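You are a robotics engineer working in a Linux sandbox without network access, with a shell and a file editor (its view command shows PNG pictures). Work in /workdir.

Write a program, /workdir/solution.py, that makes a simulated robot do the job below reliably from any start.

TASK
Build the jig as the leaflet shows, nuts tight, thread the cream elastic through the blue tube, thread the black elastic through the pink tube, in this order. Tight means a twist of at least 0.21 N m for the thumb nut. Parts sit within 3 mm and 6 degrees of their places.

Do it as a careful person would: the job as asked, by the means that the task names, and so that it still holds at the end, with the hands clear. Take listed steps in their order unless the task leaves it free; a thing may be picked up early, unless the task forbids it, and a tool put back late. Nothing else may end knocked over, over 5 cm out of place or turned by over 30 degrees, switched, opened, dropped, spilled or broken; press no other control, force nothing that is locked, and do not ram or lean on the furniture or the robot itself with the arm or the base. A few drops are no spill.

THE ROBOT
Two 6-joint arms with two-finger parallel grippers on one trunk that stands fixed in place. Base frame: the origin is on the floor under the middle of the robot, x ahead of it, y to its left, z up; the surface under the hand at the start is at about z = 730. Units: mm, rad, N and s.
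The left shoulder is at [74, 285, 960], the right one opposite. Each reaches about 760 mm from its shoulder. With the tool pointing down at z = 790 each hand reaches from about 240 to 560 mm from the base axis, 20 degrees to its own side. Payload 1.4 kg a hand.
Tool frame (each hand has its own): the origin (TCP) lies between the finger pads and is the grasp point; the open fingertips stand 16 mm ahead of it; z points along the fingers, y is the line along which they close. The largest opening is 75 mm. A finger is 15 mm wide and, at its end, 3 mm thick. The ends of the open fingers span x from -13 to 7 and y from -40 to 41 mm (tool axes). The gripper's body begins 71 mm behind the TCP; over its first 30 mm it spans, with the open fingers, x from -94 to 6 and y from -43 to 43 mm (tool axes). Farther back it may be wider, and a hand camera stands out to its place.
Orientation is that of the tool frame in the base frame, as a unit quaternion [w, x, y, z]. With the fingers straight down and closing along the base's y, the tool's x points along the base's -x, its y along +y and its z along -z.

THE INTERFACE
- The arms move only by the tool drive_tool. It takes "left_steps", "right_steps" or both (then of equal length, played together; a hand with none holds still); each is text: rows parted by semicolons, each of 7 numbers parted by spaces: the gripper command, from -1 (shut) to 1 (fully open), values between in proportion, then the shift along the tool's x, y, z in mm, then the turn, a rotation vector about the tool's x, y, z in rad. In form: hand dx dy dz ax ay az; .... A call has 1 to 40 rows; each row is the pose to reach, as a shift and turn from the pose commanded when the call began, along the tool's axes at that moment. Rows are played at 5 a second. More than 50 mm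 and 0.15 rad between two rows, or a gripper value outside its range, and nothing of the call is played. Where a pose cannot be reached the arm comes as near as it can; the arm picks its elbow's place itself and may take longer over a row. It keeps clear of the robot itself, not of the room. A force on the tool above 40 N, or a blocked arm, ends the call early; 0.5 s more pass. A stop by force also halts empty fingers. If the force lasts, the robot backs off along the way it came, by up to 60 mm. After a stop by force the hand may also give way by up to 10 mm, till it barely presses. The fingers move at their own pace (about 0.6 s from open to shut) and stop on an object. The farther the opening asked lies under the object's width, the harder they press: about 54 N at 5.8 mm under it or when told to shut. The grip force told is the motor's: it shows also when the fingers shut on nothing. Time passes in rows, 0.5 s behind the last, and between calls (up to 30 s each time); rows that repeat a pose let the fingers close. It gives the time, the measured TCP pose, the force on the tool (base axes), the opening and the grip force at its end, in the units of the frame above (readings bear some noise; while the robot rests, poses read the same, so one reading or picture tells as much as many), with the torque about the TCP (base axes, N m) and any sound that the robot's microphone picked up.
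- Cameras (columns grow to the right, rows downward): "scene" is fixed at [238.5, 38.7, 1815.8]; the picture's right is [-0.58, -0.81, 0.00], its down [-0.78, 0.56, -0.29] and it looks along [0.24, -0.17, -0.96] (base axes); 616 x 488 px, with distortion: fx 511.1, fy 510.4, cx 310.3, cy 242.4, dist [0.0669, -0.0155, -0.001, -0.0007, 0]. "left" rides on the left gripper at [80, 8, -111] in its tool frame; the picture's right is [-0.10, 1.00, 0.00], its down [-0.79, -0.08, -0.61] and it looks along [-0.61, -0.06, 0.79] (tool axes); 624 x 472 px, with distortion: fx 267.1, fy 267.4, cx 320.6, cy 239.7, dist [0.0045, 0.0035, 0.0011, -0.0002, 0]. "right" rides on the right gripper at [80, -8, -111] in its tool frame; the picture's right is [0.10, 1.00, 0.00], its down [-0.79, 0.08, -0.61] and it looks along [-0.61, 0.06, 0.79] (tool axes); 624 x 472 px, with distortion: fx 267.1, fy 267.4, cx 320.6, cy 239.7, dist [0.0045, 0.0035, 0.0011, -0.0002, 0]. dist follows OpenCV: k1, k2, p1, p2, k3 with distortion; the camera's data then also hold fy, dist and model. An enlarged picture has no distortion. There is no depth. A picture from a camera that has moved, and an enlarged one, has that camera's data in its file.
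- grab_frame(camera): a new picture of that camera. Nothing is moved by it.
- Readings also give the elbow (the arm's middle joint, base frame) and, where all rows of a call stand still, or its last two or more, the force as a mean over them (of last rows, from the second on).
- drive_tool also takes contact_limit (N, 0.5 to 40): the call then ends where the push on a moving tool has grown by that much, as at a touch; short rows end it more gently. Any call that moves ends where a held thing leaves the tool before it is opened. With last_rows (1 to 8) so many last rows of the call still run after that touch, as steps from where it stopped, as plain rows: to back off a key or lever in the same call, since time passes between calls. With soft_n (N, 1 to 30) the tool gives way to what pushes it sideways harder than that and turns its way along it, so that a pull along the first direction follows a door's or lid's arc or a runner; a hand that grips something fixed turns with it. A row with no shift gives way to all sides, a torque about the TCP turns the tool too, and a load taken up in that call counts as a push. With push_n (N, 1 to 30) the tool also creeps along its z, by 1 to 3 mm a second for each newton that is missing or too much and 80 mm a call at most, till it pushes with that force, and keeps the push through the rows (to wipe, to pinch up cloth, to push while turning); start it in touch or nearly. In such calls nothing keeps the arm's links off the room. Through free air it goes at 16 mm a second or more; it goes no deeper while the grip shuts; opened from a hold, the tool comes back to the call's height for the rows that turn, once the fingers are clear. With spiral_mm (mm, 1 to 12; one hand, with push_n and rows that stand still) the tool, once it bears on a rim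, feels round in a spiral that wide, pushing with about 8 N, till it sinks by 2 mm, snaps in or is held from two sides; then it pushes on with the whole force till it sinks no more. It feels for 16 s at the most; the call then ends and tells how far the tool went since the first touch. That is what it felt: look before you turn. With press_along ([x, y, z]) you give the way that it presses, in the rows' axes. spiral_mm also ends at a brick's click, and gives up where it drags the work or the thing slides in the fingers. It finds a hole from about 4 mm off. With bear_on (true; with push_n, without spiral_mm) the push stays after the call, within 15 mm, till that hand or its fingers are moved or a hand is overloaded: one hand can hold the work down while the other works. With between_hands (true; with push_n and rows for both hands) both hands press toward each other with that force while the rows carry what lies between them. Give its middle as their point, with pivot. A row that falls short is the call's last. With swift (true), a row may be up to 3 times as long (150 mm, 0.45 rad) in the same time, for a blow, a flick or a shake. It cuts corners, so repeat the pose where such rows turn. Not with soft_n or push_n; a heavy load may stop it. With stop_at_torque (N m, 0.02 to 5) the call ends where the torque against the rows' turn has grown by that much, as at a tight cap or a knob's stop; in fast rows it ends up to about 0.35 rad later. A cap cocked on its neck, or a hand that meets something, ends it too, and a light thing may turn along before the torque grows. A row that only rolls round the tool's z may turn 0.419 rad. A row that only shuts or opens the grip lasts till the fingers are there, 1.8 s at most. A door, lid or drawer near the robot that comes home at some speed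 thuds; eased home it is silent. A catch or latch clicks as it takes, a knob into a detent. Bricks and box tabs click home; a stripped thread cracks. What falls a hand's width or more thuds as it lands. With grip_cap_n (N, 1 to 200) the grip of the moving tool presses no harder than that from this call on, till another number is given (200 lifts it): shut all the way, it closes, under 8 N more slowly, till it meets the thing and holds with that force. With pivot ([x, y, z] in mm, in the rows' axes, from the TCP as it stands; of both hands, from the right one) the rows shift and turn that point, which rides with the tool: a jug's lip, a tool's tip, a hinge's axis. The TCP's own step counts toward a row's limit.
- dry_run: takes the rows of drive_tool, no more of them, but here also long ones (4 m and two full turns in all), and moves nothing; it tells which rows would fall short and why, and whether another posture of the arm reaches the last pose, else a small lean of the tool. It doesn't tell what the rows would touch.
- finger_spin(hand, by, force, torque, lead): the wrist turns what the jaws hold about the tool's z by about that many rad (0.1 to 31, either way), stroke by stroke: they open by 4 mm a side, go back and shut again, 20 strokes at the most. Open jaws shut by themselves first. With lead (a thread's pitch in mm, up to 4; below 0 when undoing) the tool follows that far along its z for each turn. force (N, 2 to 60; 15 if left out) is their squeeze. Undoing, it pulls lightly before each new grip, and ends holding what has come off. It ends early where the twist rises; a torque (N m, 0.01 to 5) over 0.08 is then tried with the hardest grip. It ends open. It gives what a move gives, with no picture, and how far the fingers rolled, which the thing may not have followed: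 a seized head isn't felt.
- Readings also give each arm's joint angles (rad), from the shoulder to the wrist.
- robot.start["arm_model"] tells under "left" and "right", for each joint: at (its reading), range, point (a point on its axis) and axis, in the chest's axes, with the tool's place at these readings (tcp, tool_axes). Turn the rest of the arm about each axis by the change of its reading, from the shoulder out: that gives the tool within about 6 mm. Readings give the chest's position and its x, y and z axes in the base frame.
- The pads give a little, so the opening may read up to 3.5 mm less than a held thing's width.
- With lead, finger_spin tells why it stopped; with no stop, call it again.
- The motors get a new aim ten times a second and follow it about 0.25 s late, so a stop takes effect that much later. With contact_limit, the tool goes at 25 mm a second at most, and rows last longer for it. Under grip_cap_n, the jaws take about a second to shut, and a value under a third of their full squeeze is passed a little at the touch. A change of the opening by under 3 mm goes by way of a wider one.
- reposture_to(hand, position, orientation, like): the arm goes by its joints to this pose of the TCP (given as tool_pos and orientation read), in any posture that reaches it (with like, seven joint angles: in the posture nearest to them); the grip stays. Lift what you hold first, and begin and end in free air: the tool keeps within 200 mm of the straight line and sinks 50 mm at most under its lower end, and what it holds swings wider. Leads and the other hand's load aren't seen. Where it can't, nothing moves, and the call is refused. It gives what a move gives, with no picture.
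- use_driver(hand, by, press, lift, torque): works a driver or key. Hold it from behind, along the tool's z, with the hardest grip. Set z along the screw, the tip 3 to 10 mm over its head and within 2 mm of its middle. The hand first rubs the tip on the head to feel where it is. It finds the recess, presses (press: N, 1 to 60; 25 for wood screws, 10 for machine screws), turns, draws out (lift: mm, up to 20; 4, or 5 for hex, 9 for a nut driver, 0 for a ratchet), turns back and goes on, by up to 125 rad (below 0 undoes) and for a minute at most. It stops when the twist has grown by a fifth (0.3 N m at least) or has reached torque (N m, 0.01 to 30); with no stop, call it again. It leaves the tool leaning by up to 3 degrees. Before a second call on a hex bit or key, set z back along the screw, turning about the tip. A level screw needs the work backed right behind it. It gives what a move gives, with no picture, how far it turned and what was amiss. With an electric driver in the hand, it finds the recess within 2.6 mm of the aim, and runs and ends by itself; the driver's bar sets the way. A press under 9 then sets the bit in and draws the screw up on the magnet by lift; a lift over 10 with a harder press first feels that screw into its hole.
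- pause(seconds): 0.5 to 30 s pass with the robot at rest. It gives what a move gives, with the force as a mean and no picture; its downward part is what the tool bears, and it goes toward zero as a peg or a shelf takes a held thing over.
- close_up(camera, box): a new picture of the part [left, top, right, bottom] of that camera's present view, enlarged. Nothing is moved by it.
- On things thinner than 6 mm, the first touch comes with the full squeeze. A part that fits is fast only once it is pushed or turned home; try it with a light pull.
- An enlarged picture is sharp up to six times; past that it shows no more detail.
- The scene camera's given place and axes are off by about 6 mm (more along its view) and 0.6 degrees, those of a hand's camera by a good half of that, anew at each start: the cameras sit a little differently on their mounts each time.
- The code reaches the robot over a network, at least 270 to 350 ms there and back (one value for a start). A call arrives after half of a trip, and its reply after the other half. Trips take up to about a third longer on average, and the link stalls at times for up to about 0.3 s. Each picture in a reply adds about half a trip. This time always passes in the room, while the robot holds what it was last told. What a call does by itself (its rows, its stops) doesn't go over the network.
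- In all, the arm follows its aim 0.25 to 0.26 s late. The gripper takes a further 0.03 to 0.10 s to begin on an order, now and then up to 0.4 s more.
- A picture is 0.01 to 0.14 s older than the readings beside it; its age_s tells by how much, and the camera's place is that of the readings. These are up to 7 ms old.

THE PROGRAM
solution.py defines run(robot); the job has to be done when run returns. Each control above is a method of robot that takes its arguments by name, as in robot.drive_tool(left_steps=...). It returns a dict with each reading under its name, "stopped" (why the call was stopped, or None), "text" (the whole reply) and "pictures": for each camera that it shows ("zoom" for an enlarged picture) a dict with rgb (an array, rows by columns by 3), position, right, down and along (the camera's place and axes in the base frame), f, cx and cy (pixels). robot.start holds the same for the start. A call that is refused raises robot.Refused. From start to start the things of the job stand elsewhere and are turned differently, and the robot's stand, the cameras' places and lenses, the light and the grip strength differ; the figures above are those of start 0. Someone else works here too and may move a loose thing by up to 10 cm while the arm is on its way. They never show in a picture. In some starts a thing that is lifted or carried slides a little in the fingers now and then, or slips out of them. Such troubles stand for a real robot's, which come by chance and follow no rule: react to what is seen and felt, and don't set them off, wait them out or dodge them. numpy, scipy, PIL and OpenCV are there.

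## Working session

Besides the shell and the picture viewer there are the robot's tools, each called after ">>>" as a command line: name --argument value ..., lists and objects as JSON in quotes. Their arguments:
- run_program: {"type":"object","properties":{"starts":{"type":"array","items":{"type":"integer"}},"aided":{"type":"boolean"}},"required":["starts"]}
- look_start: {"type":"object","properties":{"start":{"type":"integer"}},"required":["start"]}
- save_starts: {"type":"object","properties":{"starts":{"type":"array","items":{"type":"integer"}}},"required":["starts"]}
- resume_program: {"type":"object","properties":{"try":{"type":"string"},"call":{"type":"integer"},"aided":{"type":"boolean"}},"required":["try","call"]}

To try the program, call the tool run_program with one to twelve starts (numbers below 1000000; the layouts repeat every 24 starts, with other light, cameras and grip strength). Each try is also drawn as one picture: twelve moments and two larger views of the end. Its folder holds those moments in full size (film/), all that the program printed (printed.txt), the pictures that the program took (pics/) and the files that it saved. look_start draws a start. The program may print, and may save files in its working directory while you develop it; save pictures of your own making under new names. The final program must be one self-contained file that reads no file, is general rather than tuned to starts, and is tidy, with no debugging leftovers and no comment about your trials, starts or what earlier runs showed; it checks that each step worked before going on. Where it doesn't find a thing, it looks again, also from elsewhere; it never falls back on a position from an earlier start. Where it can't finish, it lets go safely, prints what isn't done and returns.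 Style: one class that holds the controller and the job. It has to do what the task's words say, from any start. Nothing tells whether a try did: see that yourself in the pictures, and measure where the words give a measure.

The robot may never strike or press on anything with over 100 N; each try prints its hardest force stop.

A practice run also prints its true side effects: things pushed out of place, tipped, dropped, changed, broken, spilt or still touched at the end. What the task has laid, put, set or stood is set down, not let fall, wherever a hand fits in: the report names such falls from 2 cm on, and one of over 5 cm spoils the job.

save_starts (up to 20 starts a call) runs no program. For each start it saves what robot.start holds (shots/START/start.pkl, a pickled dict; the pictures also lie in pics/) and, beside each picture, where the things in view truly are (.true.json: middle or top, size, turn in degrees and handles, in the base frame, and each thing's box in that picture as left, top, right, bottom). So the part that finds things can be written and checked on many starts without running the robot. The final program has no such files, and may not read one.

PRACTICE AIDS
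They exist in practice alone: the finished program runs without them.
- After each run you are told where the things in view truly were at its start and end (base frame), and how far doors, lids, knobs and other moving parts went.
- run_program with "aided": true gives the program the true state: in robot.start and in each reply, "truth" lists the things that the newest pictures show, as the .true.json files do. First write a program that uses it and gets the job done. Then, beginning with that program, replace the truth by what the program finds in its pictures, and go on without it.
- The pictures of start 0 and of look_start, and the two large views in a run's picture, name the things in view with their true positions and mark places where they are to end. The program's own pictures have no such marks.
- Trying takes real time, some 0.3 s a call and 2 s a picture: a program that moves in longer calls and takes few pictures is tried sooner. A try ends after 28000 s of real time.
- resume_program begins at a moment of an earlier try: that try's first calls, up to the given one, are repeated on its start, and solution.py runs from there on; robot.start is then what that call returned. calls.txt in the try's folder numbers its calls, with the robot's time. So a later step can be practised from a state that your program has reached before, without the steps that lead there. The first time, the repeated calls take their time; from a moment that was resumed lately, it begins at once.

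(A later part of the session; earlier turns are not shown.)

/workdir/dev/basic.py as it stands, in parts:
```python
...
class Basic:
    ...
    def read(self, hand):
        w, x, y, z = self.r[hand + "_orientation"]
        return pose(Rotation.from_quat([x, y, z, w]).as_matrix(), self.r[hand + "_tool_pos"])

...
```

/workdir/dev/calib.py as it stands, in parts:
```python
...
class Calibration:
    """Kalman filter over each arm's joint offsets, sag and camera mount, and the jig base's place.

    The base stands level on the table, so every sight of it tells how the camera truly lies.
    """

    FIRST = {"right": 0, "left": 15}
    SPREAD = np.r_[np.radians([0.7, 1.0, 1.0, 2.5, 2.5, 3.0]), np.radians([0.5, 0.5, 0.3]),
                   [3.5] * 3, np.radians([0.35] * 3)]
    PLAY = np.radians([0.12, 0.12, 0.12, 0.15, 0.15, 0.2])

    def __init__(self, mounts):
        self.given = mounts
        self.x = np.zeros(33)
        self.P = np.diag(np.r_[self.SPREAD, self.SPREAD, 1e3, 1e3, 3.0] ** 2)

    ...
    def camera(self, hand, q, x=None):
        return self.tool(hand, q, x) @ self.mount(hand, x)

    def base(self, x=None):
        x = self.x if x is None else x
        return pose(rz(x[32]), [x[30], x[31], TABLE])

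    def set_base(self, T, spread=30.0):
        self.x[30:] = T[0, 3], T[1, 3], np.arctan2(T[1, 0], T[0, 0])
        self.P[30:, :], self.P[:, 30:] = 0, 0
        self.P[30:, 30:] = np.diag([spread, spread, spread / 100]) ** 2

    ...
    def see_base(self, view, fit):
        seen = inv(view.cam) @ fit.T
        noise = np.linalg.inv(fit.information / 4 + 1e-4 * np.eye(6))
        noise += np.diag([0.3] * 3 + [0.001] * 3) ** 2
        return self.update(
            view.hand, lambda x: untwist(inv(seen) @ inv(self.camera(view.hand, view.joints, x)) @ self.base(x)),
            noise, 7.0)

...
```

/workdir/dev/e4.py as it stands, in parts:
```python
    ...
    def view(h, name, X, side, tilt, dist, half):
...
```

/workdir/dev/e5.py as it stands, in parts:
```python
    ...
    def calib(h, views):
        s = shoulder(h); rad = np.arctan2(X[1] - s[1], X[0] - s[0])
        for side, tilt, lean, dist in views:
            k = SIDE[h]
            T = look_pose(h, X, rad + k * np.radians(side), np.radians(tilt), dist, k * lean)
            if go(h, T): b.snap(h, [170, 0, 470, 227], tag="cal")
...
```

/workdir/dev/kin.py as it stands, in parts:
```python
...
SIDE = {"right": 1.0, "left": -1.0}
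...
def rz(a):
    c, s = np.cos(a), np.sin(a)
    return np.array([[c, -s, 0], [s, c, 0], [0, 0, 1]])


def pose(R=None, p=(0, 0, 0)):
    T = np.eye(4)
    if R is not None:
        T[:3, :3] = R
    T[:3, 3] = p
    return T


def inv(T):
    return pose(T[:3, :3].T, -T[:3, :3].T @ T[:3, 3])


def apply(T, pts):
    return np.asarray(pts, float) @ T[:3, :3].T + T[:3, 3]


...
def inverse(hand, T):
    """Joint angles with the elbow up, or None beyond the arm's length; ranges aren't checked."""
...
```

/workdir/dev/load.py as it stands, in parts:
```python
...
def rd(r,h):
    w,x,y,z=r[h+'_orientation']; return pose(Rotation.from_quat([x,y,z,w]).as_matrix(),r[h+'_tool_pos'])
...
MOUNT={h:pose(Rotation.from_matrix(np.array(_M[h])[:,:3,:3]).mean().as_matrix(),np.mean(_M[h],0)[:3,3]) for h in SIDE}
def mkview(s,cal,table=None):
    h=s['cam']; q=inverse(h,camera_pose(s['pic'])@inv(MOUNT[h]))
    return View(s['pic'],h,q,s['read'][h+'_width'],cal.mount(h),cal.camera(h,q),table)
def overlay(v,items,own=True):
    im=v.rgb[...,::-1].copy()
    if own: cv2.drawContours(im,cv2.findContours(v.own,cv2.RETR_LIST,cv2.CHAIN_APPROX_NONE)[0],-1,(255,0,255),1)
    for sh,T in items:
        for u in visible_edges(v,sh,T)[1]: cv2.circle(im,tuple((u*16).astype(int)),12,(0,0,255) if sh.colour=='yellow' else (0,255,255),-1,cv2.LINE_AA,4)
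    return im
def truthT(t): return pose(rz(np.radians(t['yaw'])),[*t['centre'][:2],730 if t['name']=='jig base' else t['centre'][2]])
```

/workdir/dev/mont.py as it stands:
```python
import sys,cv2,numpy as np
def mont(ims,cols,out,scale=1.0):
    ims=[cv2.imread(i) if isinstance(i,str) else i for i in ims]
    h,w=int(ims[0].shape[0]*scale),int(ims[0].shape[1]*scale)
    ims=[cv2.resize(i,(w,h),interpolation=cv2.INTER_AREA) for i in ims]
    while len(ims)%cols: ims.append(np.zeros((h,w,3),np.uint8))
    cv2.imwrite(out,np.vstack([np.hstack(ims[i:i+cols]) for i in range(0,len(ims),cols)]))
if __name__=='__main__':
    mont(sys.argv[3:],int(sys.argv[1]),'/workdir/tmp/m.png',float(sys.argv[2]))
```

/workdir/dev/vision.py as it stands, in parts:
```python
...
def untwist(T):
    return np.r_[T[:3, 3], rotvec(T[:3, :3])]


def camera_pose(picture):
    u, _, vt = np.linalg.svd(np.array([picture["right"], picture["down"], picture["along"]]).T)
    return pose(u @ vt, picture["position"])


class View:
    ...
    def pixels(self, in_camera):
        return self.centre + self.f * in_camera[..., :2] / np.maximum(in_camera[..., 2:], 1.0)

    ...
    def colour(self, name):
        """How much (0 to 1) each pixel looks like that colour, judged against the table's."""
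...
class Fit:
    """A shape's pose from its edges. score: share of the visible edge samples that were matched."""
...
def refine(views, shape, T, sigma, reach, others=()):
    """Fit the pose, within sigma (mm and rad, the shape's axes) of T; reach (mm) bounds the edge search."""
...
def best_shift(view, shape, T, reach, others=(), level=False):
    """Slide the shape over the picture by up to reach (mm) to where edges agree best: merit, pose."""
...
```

```bash
cd /workdir; cat >> dev/vision.py <<'E'


def find_base(view, guess, doubt, others=()):
    """The base's pose in this view; doubt (0 to 1) tells how rough the guess is."""
    shape, loose = SHAPES["base"], [15] * 3 + [0.06] * 3
    if doubt < 0.1:
        fit = refine([view], shape, guess, [3] * 3 + [0.008] * 3, 4, others)
        if fit.score > 0.62:
            return fit
    toward = guess[:3, 3] - view.cam[:3, 3]
    tries = [best_shift(view, shape, pose(guess[:3, :3] @ rz(turn), guess[:3, 3] + far * toward),
                        12 + 35 * doubt, others)
             for turn in ((0, -0.06, 0.06) if doubt > 0.5 else (0,))
             for far in ((0, -0.04, 0.04, -0.08, 0.08) if doubt > 0.5 else (0, -0.03, 0.03))]
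    best = Fit(guess)
    for _, T in sorted(tries, key=lambda t: -t[0])[:5]:
        for reach in (8, 4, 2):
            fit = refine([view], shape, T, loose, reach, others)
            T = fit.T
        best = max(best, fit, key=lambda f: f.score)
        if best.score > 0.7:
            break
    return best
E
python3 - <<'E'
s=open('dev/load.py').read()
a=s.index("_M={h"); b=s.index("def mkview")
s=s[:a]+'''def mounts(d):
    _s=pickle.load(open('/workdir/shots/%s/start.pkl'%d.split('start')[-1],'rb'))
    return {h:inv(rd(_s,h))@camera_pose(_s['pictures'][h]) for h in SIDE}
def loadcal(d):
    cal=Calibration(mounts(d)); cal.x,cal.P=pickle.load(open(d+'/cal.pkl','rb')); return cal
'''+s[b:].replace("inv(MOUNT[h])","inv(cal.given[h])")
open('dev/load.py','w').write(s)
E
cat > tmp/t1.py <<'E'
exec(open('/workdir/dev/load.py').read())
OBS=[]
for d in sorted(glob.glob('runs/009_*')):
    S=pickle.load(open(d+'/shots.pkl','rb')); cal=Calibration(mounts(d))
    TB=truthT([t for s in S for t in s['truth'] if t['name']=='jig base'][0]); cal.set_base(TB); print(d,[cal.given[h][:3,3] for h in SIDE])
    for h in ('right','left'):
      k=0; o=[]
      for s in S:
        if s['tag']!='cal' or s['cam']!=h: continue
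        t0=time.time(); v=mkview(s,cal); f=find_base(v,cal.base(),1 if k<2 else .3); k+=1
        o.append('%.2f/%.1f/%.1fs'%(f.score,cal.see_base(v,f) if f.score>.6 else -1,time.time()-t0))
        if f.score>.6: OBS.append((d,h,v.joints,inv(v.cam)@f.T,TB,cal.given[h],inverse(h,s['cmd'][h])-v.joints))
      x=cal.x[cal.FIRST[h]:]; print('  ',o); print('   dq',np.degrees(x[:9]),'mount',x[9:12],np.degrees(x[12:15]),'base',untwist(inv(TB)@cal.base())[[0,1,5]]*[1,1,57.3])
    pickle.dump((cal.x,cal.P),open(d+'/cal.pkl','wb'))
pickle.dump(OBS,open('tmp/obs.pkl','wb'))
E
python3 tmp/t1.py
cat > tmp/t2.py <<'E'
exec(open('/workdir/dev/load.py').read())
from scipy.optimize import least_squares
OBS=pickle.load(open('tmp/obs.pkl','rb')); G=sorted(set((o[0],o[1]) for o in OBS)); D=sorted(set(o[0] for o in OBS))
def res(x,mode):
    r=[]; g=x[:9]
    for d,h,q,seen,TB,M,e in OBS:
        y=x[9+12*G.index((d,h)):][:12]; b=x[9+12*len(G)+3*D.index(d):][:3]
        cal=Calibration({h:M}); z=np.zeros(33); f=cal.FIRST[h]; z[f:f+6]=np.radians(y[:6]); z[f+9:f+12]=y[6:9]; z[f+12:f+15]=np.radians(y[9:12])
        if mode>0: z[f+6:f+9]=np.radians(g[:3])
        if mode>1: z[f:f+6]+=np.radians(g[3:9])*np.tanh(e/.003)
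        r+=list(untwist(inv(seen)@inv(cal.camera(h,q,z))@TB@pose(rz(np.radians(b[2])),[b[0],b[1],0]))*[1,1,1,230,230,230])
    return np.r_[r,x[:9]/3,(x[9:9+12*len(G)].reshape(-1,12)/[2,2,2,3,3,3,3.5,3.5,3.5,.35,.35,.35]).ravel(),x[9+12*len(G):]/.3]
for mode in (0,1,2):
    s=least_squares(res,np.zeros(9+12*len(G)+3*len(D)),args=(mode,),max_nfev=5)
    print(mode,s.x[:9],np.sqrt((s.fun[:6*len(OBS)].reshape(-1,6)**2).mean(0)),s.cost)
print(s.x[9:9+12*len(G)].reshape(-1,12))
E
python3 tmp/t2.py
```

```text
runs/009_start0 [array([  78.66,   -7.74, -110.55]), array([  80.09,    7.94, -111.51])]
   ['0.79/1.8/1.3s', '0.81/1.8/1.4s', '0.89/2.4/0.5s', '0.72/1.9/0.4s', '0.78/1.8/0.5s', '0.87/3.4/0.5s']
   dq [ 0.01  0.49  0.02  2.53 -0.55 -5.86  0.06  0.05  0.23] mount [-1.16 -1.05 -0.2 ] [-0.02 -0.02 -0.06] base [10.16 -6.06  1.23]
   ['0.78/4.9/1.1s', '0.84/3.5/1.3s', '0.85/2.2/0.5s', '0.68/2.9/1.1s']
   dq [ 2.6   0.13 -0.45 -2.48  1.   -0.55 -0.03 -0.12 -0.03] mount [-4.19 -5.12  4.77] [-0.2  -0.    0.13] base [12.44 13.09 -1.37]
runs/009_start2 [array([  81.69,   -8.39, -110.19]), array([  80.49,    7.93, -111.31])]
   ['0.77/0.3/1.3s', '0.79/1.4/1.3s', '0.88/2.1/0.5s', '0.79/2.1/0.5s', '0.82/1.1/0.5s', '0.84/2.6/0.5s']
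   dq [ 0.01  0.22 -0.03  0.45  0.05 -1.06  0.13  0.04  0.16] mount [ 3.1  -3.28 -2.94] [-0.17 -0.17  0.06] base [-4.6   0.78  0.53]
   ['0.79/1.6/1.2s', '0.80/1.6/1.3s', '0.84/1.5/0.5s', '0.79/1.9/0.5s']
   dq [-0.35  0.19  0.3   0.55 -1.98 -1.65 -0.04  0.01  0.  ] mount [4.61 1.08 3.  ] [0.17 0.08 0.  ] base [-4.22 -2.38  0.16]
runs/009_start4 [array([  81.6 ,   -7.43, -110.57]), array([  80.5 ,    7.89, -111.14])]
   ['0.83/2.1/1.3s', '0.78/1.6/1.2s', '0.89/1.6/0.5s', '0.79/1.7/0.5s', '0.87/2.4/0.5s', '0.91/2.0/0.5s']
   dq [-0.03 -0.33 -0.06 -3.53  0.51 -5.87  0.22  0.    0.11] mount [-2.04 -1.15 -2.6 ] [-0.02  0.39 -0.05] base [ 0.38 14.91  0.06]
   ['0.81/4.4/1.2s', '0.81/2.6/1.3s', '0.79/3.5/0.5s', '0.73/3.3/0.5s']
   dq [-1.84  1.15 -1.52  5.2   1.89  1.24  0.14 -0.42  0.05] mount [2.56 1.53 6.7 ] [ 0.05  0.23 -0.06] base [-17.12   3.96   2.29]
runs/009_start6 [array([  78.97,   -7.99, -110.27]), array([  80.24,    8.02, -111.31])]
   ['0.76/1.0/1.2s', '0.80/1.6/1.5s', '0.84/2.1/0.5s', '0.80/1.6/0.5s', '0.85/1.3/0.5s', '0.83/2.6/0.6s']
   dq [ 0.03  0.18 -0.06 -0.   -0.77 -3.12  0.14  0.04  0.13] mount [-3.88 -3.44 -2.88] [0.05 0.11 0.03] base [-1.52  0.48  0.39]
   ['0.78/1.2/1.3s', '0.88/1.8/1.4s', '0.82/1.7/0.5s', '0.74/3.5/0.6s']
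   dq [ 0.24  0.31  0.07  0.44  1.08  1.69 -0.09 -0.03  0.01] mount [-1.75 -0.91  4.19] [-0.14 -0.08 -0.  ] base [1.09 1.   0.02]
0 [0. 0. 0. 0. 0. 0. 0. 0. 0.] [1.74 1.42 1.64 1.35 1.44 1.14] 286.4639187716783
1 [ 0.27 -0.46  0.8   0.   -0.   -0.   -0.   -0.   -0.  ] [1.61 1.45 1.65 1.36 1.39 1.14] 276.0908194851878
2 [ 0.39 -0.5   0.82 -0.16 -0.07  0.02  0.05 -0.04 -0.09] [1.33 1.21 1.69 1.31 1.39 0.94] 238.04207275836964
[[ 1.54 -0.24 -0.06 -2.29  1.34  0.19 -0.38 -1.13 -0.24  0.14 -0.71  0.52]
 [-0.47  1.74 -1.79  2.64 -0.44 -4.7  -0.6  -1.02  0.89  0.01  0.17 -0.56]
 [-0.83  0.07  0.92 -0.49 -1.91 -1.6   1.11  0.28 -0.04  0.32  0.26  0.27]
 [-0.26 -0.09 -0.16  0.58 -0.02 -1.39  0.95 -1.17  0.39 -0.02  0.13  0.26]
 [-1.08  1.44 -0.63  2.44  1.13  0.13 -0.54 -0.32  0.61  0.11  0.68  0.11]
 [ 0.86 -1.9   1.74 -2.91  0.72 -4.75 -0.94 -1.09 -1.47  0.13 -0.23 -0.5 ]
 [ 0.09  0.4  -0.06 -0.01  0.85  1.37 -0.49 -0.54  0.18 -0.06 -0.27 -0.06]
 [-0.28 -0.02 -0.13  0.49 -0.75 -2.97 -1.84 -1.47 -0.66  0.24 -0.27  0.13]]
```

```bash
cd /workdir
sed -i 's/np.radians(\[0.7, 1.0, 1.0, 2.5, 2.5, 3.0\])/np.radians([1.2, 1.2, 1.2, 3.0, 2.0, 4.0])/; s/PLAY = np.radians(.*/PLAY = np.radians([0.15, 0.15, 0.15, 0.25, 0.25, 0.3])/' dev/calib.py
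python3 tmp/t1.py >/dev/null
cat > tmp/t3.py <<'E'
exec(open('/workdir/dev/load.py').read())
ims=[];ims2=[]
for d in sorted(glob.glob('runs/009_*')):
    S=pickle.load(open(d+'/shots.pkl','rb')); cal=loadcal(d)
    for s in S:
        if s['tag']=='tips' and d[-1] in '02':
            v=mkview(s,cal); w=s['read'][s['cam']+'_width']
            for k in (-1,1):
                uv=v.pixels(apply(inv(cal.given[s['cam']]),[7,k*(w/2+1.5),16])).astype(int)
                im=np.pad(v.rgb,((100,100),(100,100),(0,0)))[uv[1]+100-35:uv[1]+100+75,uv[0]+100-50:uv[0]+100+50,::-1]
                ims.append(cv2.resize(((im/255)**.6*255).astype(np.uint8),None,fx=2.2,fy=2.2,interpolation=cv2.INTER_CUBIC))
    s=[s for s in S if s['tag']=='survey' and s['cam']=='right'][0]; v=mkview(s,cal); print(v.table)
    lab=np.zeros(v.rgb.shape,np.float32)
    for n,c in dict(table=(0,90,0),blue=(255,80,0),pink=(255,0,255),red=(0,0,255),yellow=(0,255,255),wood=(30,80,140),grey=(200,200,200)).items(): lab+=v.colour(n)[...,None]*np.array(c)
    ims2+=[np.vstack([overlay(v,[])[:380],np.clip(lab,0,255).astype(np.uint8)[:380]])]
mont(ims,8,'tmp/m.png'); mont(ims2[:3],3,'tmp/m2.png')
E
python3 tmp/t3.py
```

```text
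[-0.08 -0.21]
[-0.1 -0.2]
[-0.07 -0.2 ]
[-0.09 -0.16]
```

View /workdir/tmp/m.png

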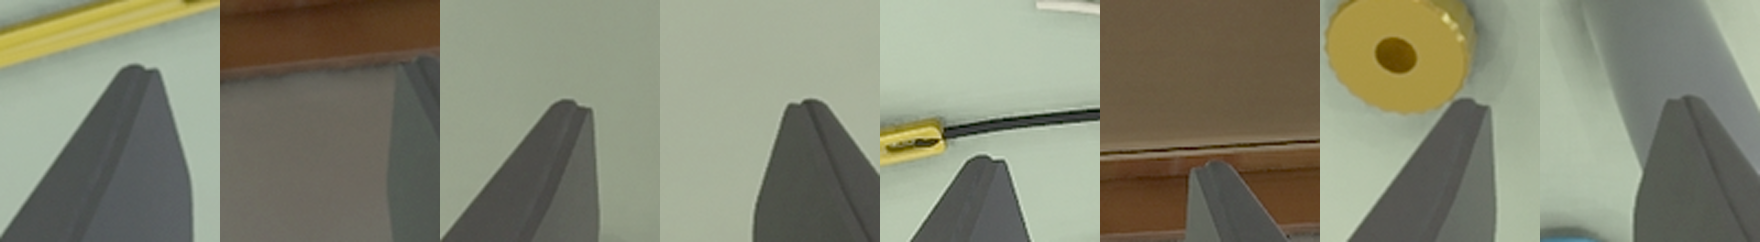

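View /workdir/tmp/m2.png

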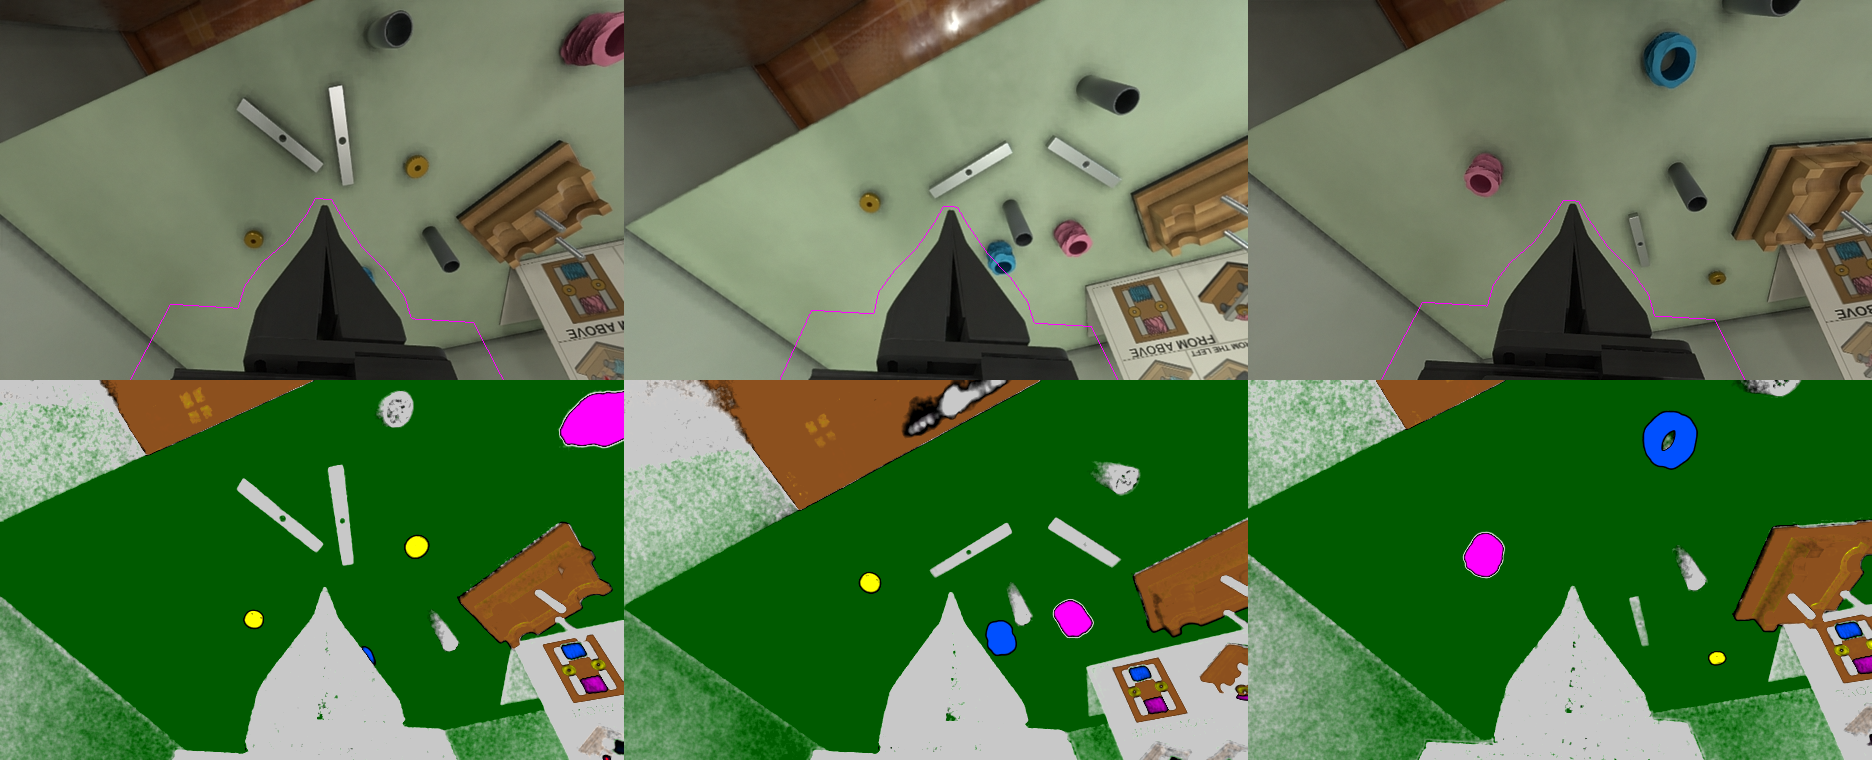

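```bash
cd /workdir; ls dev runs; wc -l dev/*.py; cat dev/kin.py dev/shapes.py
```

```text
dev:
basic.py
calib.py
e1.py
e2.py
e3.py
e4.py
e5.py
kin.py
load.py
mont.py
shapes.py
vision.py

runs:
002_start10
003_start10
004_start10
005_start10
006_start10
007_start10
008_start3
009_start0
009_start2
009_start4
009_start6
   81 dev/basic.py
   79 dev/calib.py
   22 dev/e1.py
   31 dev/e2.py
   32 dev/e3.py
   34 dev/e4.py
   31 dev/e5.py
  108 dev/kin.py
   24 dev/load.py
    9 dev/mont.py
  165 dev/shapes.py
  242 dev/vision.py
  858 total
import numpy as np
import cv2
from scipy.spatial.transform import Rotation

TABLE = 730.0
UP = np.array([0.0, 0.0, 1.0])
SIDE = {"right": 1.0, "left": -1.0}
JOINT_LO = np.array([-2.583, -1.535, 0.035, -1.535, 0.035, -2.059])
JOINT_HI = np.array([3.019, 2.059, 3.054, 1.535, 3.106, 2.059])
TOOL_AT_ZERO = np.array([[0.0, 0.0, 1.0], [0.0, 1.0, 0.0], [-1.0, 0.0, 0.0]])
UPPER, FORE, FORE_BEND = 264.0, np.hypot(245.0, 60.0), np.arctan2(60.0, 245.0)
WRIST_TO_TCP = np.array([44.0, 0.0, 166.3])


def unit(v):
    v = np.asarray(v, float)
    return v / np.linalg.norm(v)


def rot(v):
    return cv2.Rodrigues(np.asarray(v, float))[0]


def rotvec(R):
    return Rotation.from_matrix(R).as_rotvec()


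def rx(a):
    c, s = np.cos(a), np.sin(a)
    return np.array([[1, 0, 0], [0, c, -s], [0, s, c]])


def ry(a):
    c, s = np.cos(a), np.sin(a)
    return np.array([[c, 0, s], [0, 1, 0], [-s, 0, c]])


def rz(a):
    c, s = np.cos(a), np.sin(a)
    return np.array([[c, -s, 0], [s, c, 0], [0, 0, 1]])


def pose(R=None, p=(0, 0, 0)):
    T = np.eye(4)
    if R is not None:
        T[:3, :3] = R
    T[:3, 3] = p
    return T


def inv(T):
    return pose(T[:3, :3].T, -T[:3, :3].T @ T[:3, 3])


def apply(T, pts):
    return np.asarray(pts, float) @ T[:3, :3].T + T[:3, 3]


def wrap(a, period=2 * np.pi):
    return (a + period / 2) % period - period / 2


def heading(a):
    return np.array([np.cos(a), np.sin(a), 0.0])


def hand_frame(camera_side, tilt=0.0):
    """Fingers down, the camera toward the azimuth camera_side; tilt swings the tips that way."""
    return rz(camera_side) @ ry(-tilt) @ np.diag([1.0, -1.0, -1.0])


def shoulder(hand):
    return np.array([60.0, -300.0 * SIDE[hand], 960.0])


def forward(hand, q):
    s = SIDE[hand]
    fore, pitch = q[1] + q[2] - np.pi / 2 - FORE_BEND, q[1] + q[2] + q[3] - np.pi / 2
    out = 20 + UPPER * np.sin(q[1]) + FORE * np.cos(fore) + 74 * np.cos(pitch)
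    high = UPPER * np.cos(q[1]) - FORE * np.sin(fore) - 74 * np.sin(pitch)
    yaw = rz(s * q[0])
    R = yaw @ ry(pitch) @ rz(-s * (q[4] - np.pi / 2)) @ rx(s * q[5]) @ TOOL_AT_ZERO
    return pose(R, shoulder(hand) + yaw @ [out, 0, high] + R @ WRIST_TO_TCP)


def inverse(hand, T):
    """Joint angles with the elbow up, or None beyond the arm's length; ranges aren't checked."""
    s = SIDE[hand]
    w = T[:3, 3] - T[:3, :3] @ WRIST_TO_TCP - shoulder(hand)
    yaw = np.arctan2(w[1], w[0])
    M = rz(-yaw) @ T[:3, :3] @ TOOL_AT_ZERO.T
    pitch, swing = np.arctan2(-M[2, 0], M[0, 0]), np.arcsin(np.clip(M[1, 0], -1, 1))
    roll = np.arctan2(-M[1, 2], M[1, 1])
    out, high = np.hypot(w[0], w[1]) - 20 - 74 * np.cos(pitch), w[2] + 74 * np.sin(pitch)
    d = np.hypot(out, high)
    if not 60 < d < UPPER + FORE:
        return None
    q2 = np.arctan2(out, high) - np.arccos((UPPER ** 2 + d * d - FORE ** 2) / (2 * UPPER * d))
    q3 = np.arccos((d * d - UPPER ** 2 - FORE ** 2) / (2 * UPPER * FORE)) + FORE_BEND
    return np.array([s * yaw, q2, q3, pitch + np.pi / 2 - q2 - q3, np.pi / 2 - s * swing, s * roll])


def slack(hand, T):
    """How far (rad) the nearest joint stays from its end; below zero the pose is out of reach."""
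    q = inverse(hand, T)
    if q is None:
        return -1.0
    return min((q - JOINT_LO).min(), (JOINT_HI - q).min(), q[2] - FORE_BEND - 0.2)


# ---------------------------------------------------------------- the parts' shapes

def segment(a, b, n):
    """n samples along an edge, as rows of point and direction."""
    a, b = np.array(a, float), np.array(b, float)
    t = (np.arange(n) + 0.5) / n * 0.9 + 0.05
    return np.hstack([a + t[:, None] * (b - a), np.tile(unit(b - a), (n, 1))])


def circle(r, z, n, x=0.0):
    a = np.arange(n) * 2 * np.pi / n
    c, s, o = np.cos(a), np.sin(a), np.zeros(n)
    return np.stack([x + r * c, r * s, o + z, -s, c, o], 1)


def drum(r, z0, z1, x=0.0):
    return np.vstack([circle(r, z, 32, x)[:, :3] for z in (z0, z1)])


def box(a, b):
    return False, np.minimum(a, b).astype(float), np.maximum(a, b).astype(float)


def rod(r, z0, z1, x=0.0):
    return True, np.array([x - r, -r, z0], float), np.array([x + r, r, z1], float)


class Shape:
    """solids give occlusion and clearance; lines (creases, rims) and convex hulls give edges."""

    def __init__(self, solids, lines=(), hulls=(), colour=None, spacing=3.0):
        self.solids, self.hulls, self.colour, self.spacing = solids, hulls, colour, spacing
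        self.lines = np.vstack(lines) if len(lines) else np.zeros((0, 6))
        self.radius = max(np.linalg.norm(np.maximum(-lo, hi)) for _, lo, hi in solids)

    def outline(self, eye):
        """Samples of the hulls' silhouettes as seen from eye, running clockwise in a picture."""
        found = [np.zeros((0, 6))]
        for points in self.hulls:
            ahead = unit(points.mean(0) - eye)
            right = unit(np.cross(np.eye(3)[np.argmin(np.abs(ahead))], ahead))
            d = (points - eye) @ np.array([right, np.cross(ahead, right), ahead]).T
            flat = (1000 * d[:, :2] / np.maximum(d[:, 2:], 1.0)).astype(np.float32)
            ring = points[cv2.convexHull(flat, returnPoints=False)[:, 0]]
            step = np.roll(ring, -1, 0) - ring
            size = np.linalg.norm(step, axis=1)
            ends = np.cumsum(size)
            s = np.arange(self.spacing / 2, ends[-1], self.spacing)
            i = np.searchsorted(ends, s)
            along = step[i] / size[i, None]
            found.append(np.hstack([ring[i] + along * (s - ends[i] + size[i])[:, None], along]))
        return np.vstack(found)

    def hides(self, points, eye, shrink):
        """Which points lie behind the solids, seen from eye."""
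        ray = eye - points
        ray = np.where(np.abs(ray) < 1e-6, 1e-6, ray)
        hidden = np.zeros(len(points), bool)
        for is_round, lo, hi in self.solids:
            a, b = (lo + shrink - points) / ray, (hi - shrink - points) / ray
            enter, leave = np.minimum(a, b).max(1), np.maximum(a, b).min(1)
            if is_round:
                o, d = points[:, :2] - (lo + hi)[:2] / 2, ray[:, :2]
                dd, od = (d * d).sum(1), (o * d).sum(1)
                root = od * od - dd * ((o * o).sum(1) - ((hi[0] - lo[0]) / 2 - shrink) ** 2)
                half = np.sqrt(np.maximum(root, 0))
                enter, leave = np.maximum(enter, (-od - half) / dd), np.minimum(leave, (-od + half) / dd)
            hidden |= (enter < leave) & (leave > 0) & (enter < 1)
        return hidden

    def distance(self, points):
        """Signed distance of the points from the solids."""
        best = np.full(len(points), np.inf)
        for is_round, lo, hi in self.solids:
            off = np.abs(points - (lo + hi) / 2)
            if is_round:
                d = np.stack([np.hypot(off[:, 0], off[:, 1]) - (hi[0] - lo[0]) / 2,
                              off[:, 2] - (hi[2] - lo[2]) / 2], 1)
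            else:
                d = off - (hi - lo) / 2
            best = np.minimum(best, np.linalg.norm(np.maximum(d, 0), axis=1) + np.minimum(d.max(1), 0))
        return best


AXIS_Z, LANE_Y, STUD_X, STUD_TOP = 58.0, 45.0, 34.5, 104.0
RAIL_IN, RAIL_OUT = 26.0, 43.0


def base_shape():
    """The jig base: origin under its middle, x along the pipes, the FRONT label toward -y."""
    solids = [box((-65, -80, 0), (65, 80, 20)), box((-43, -70, 0), (43, 70, 35.5)),
              box((-43, -27.3, 0), (43, 27.3, 44))]
    lines, hulls = [], []
    arc = np.linspace(-1.35, 1.35, 8)
    for s in (-1, 1):
        solids += [box((-43, s * 62.8, 0), (43, s * 70, 44)), box((s * 26, -70, 0), (s * 43, 70, 45.3)),
                   box((s * 26, -32.4, 0), (s * 43, 32.4, 58)), rod(4, 0, STUD_TOP, s * STUD_X)]
        hulls.append(np.vstack([drum(3.9, 60, STUD_TOP - 0.8, s * STUD_X), drum(3.2, 61, STUD_TOP, s * STUD_X)]))
        for z in (0.3, 10, 19.8):
            lines += [segment((s * 65, -80, z), (s * 65, 80, z), 20), segment((-65, s * 80, z), (65, s * 80, z), 16)]
        lines += [segment((s * 43, -70, 20), (s * 43, 70, 20), 10), segment((-43, s * 70, 20), (43, s * 70, 20), 6)]
        lines += [segment((-26, s * y, 44), (26, s * y, 44), 8) for y in (27.3, 62.9, 70)]
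        lines += [segment((s * x, -32.4, 58), (s * x, 32.4, 58), 16) for x in (26.1, 42.9)]
        for t in (-1, 1):
            solids.append(box((s * 26, t * 57.8, 0), (s * 43, t * 70, 58)))
            lines.append(segment((s * 65, t * 80, 0), (s * 65, t * 80, 20), 4))
            lines += [segment((s * 26, t * y, 58), (s * 43, t * y, 58), 4) for y in (32.4, 57.8, 70)]
            for x in (26.1, 42.9):
                lines += [segment((s * x, t * 70, 20), (s * x, t * 70, 58), 6),
                          segment((s * x, t * 57.8, 58), (s * x, t * 70, 58), 3),
                          np.stack([0 * arc + s * x, t * LANE_Y + 12.7 * np.sin(arc), 58 - 12.7 * np.cos(arc),
                                    0 * arc, np.cos(arc), np.sin(arc)], 1)]
    return Shape(solids, lines, hulls)


def bar_shape():
    lines = []
    for s in (-1, 1):
        lines.append(circle(4.6, s * 6, 20))
        for t in (-1, 1):
            lines += [segment((-62.5, s * 7.8, t * 5.9), (62.5, s * 7.8, t * 5.9), 28),
                      segment((s * 62.4, -8, t * 5.9), (s * 62.4, 8, t * 5.9), 6)]
    return Shape([box((-62.5, -8, -6), (62.5, 8, 6))], lines)


def tube_shape(colour):
    return Shape([rod(22, -24, 24)], [circle(14, z, 36) for z in (-24, 24)],
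                 [np.vstack([drum(21.5, -21, 21), drum(18, -24, 24)])], colour)


def bodkin_shape(colour):
    """The point is toward +x."""
    sections = [(-75, 3, 1.5), (-73, 4, 2.5), (62, 4, 2.5), (75, 1.0, 1.0)]
    hull = [(x, s * w * a, t * h * b) for x, w, h in sections for s in (-1, 1) for t in (-1, 1)
            for a, b in ((1, 0.55), (0.72, 1))]
    return Shape([box((-75, -4, -2.5), (75, 4, 2.5))], hulls=[np.array(hull)], colour=colour, spacing=2.0)


SHAPES = {
    "base": base_shape(),
    "blue": tube_shape("blue"),
    "pink": tube_shape("pink"),
    "pipe": Shape([rod(12.5, -44, 44)], [circle(10.6, z, 24) for z in (-44, 44)], [drum(12.45, -44, 44)]),
    "bar": bar_shape(),
    "nut": Shape([rod(15, -2, 8), rod(8.5, -8, 0)], [circle(4.15, z, 24) for z in (-8, 8)],
                 [np.vstack([drum(14.75, -1.3, 7.2), drum(14, -2, 8)])], "yellow", spacing=2.0),
    "red": bodkin_shape("red"),
    "yellow": bodkin_shape("yellow"),
}

# A finger in slices along the tool's z: z, its back edge's x, its thickness.
FINGER = np.array([(16, -6, 3), (0, -20, 7.5), (-22, -42, 15), (-36, -60, 23), (-48, -94, 27), (-65, -94, 27)], float)


def gripper_hulls(opening):
    """Convex pieces of the gripper that its own camera sees."""
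    pieces = [[(x, y, z) for x in (-94, 8) for y in (-47, 47) for z in (-58, -92)],
              [(x, y, z) for x in (-74, -10) for y in (-32, 32) for z in (-85, -135)]]
    for s in (-1, 1):
        for pair in zip(FINGER, FINGER[1:]):
            pieces.append([(x, s * (opening / 2 + y), z) for z, back, thick in pair
                           for x in (back, 7) for y in (0, thick)])
    return [np.array(p, float) for p in pieces]
```

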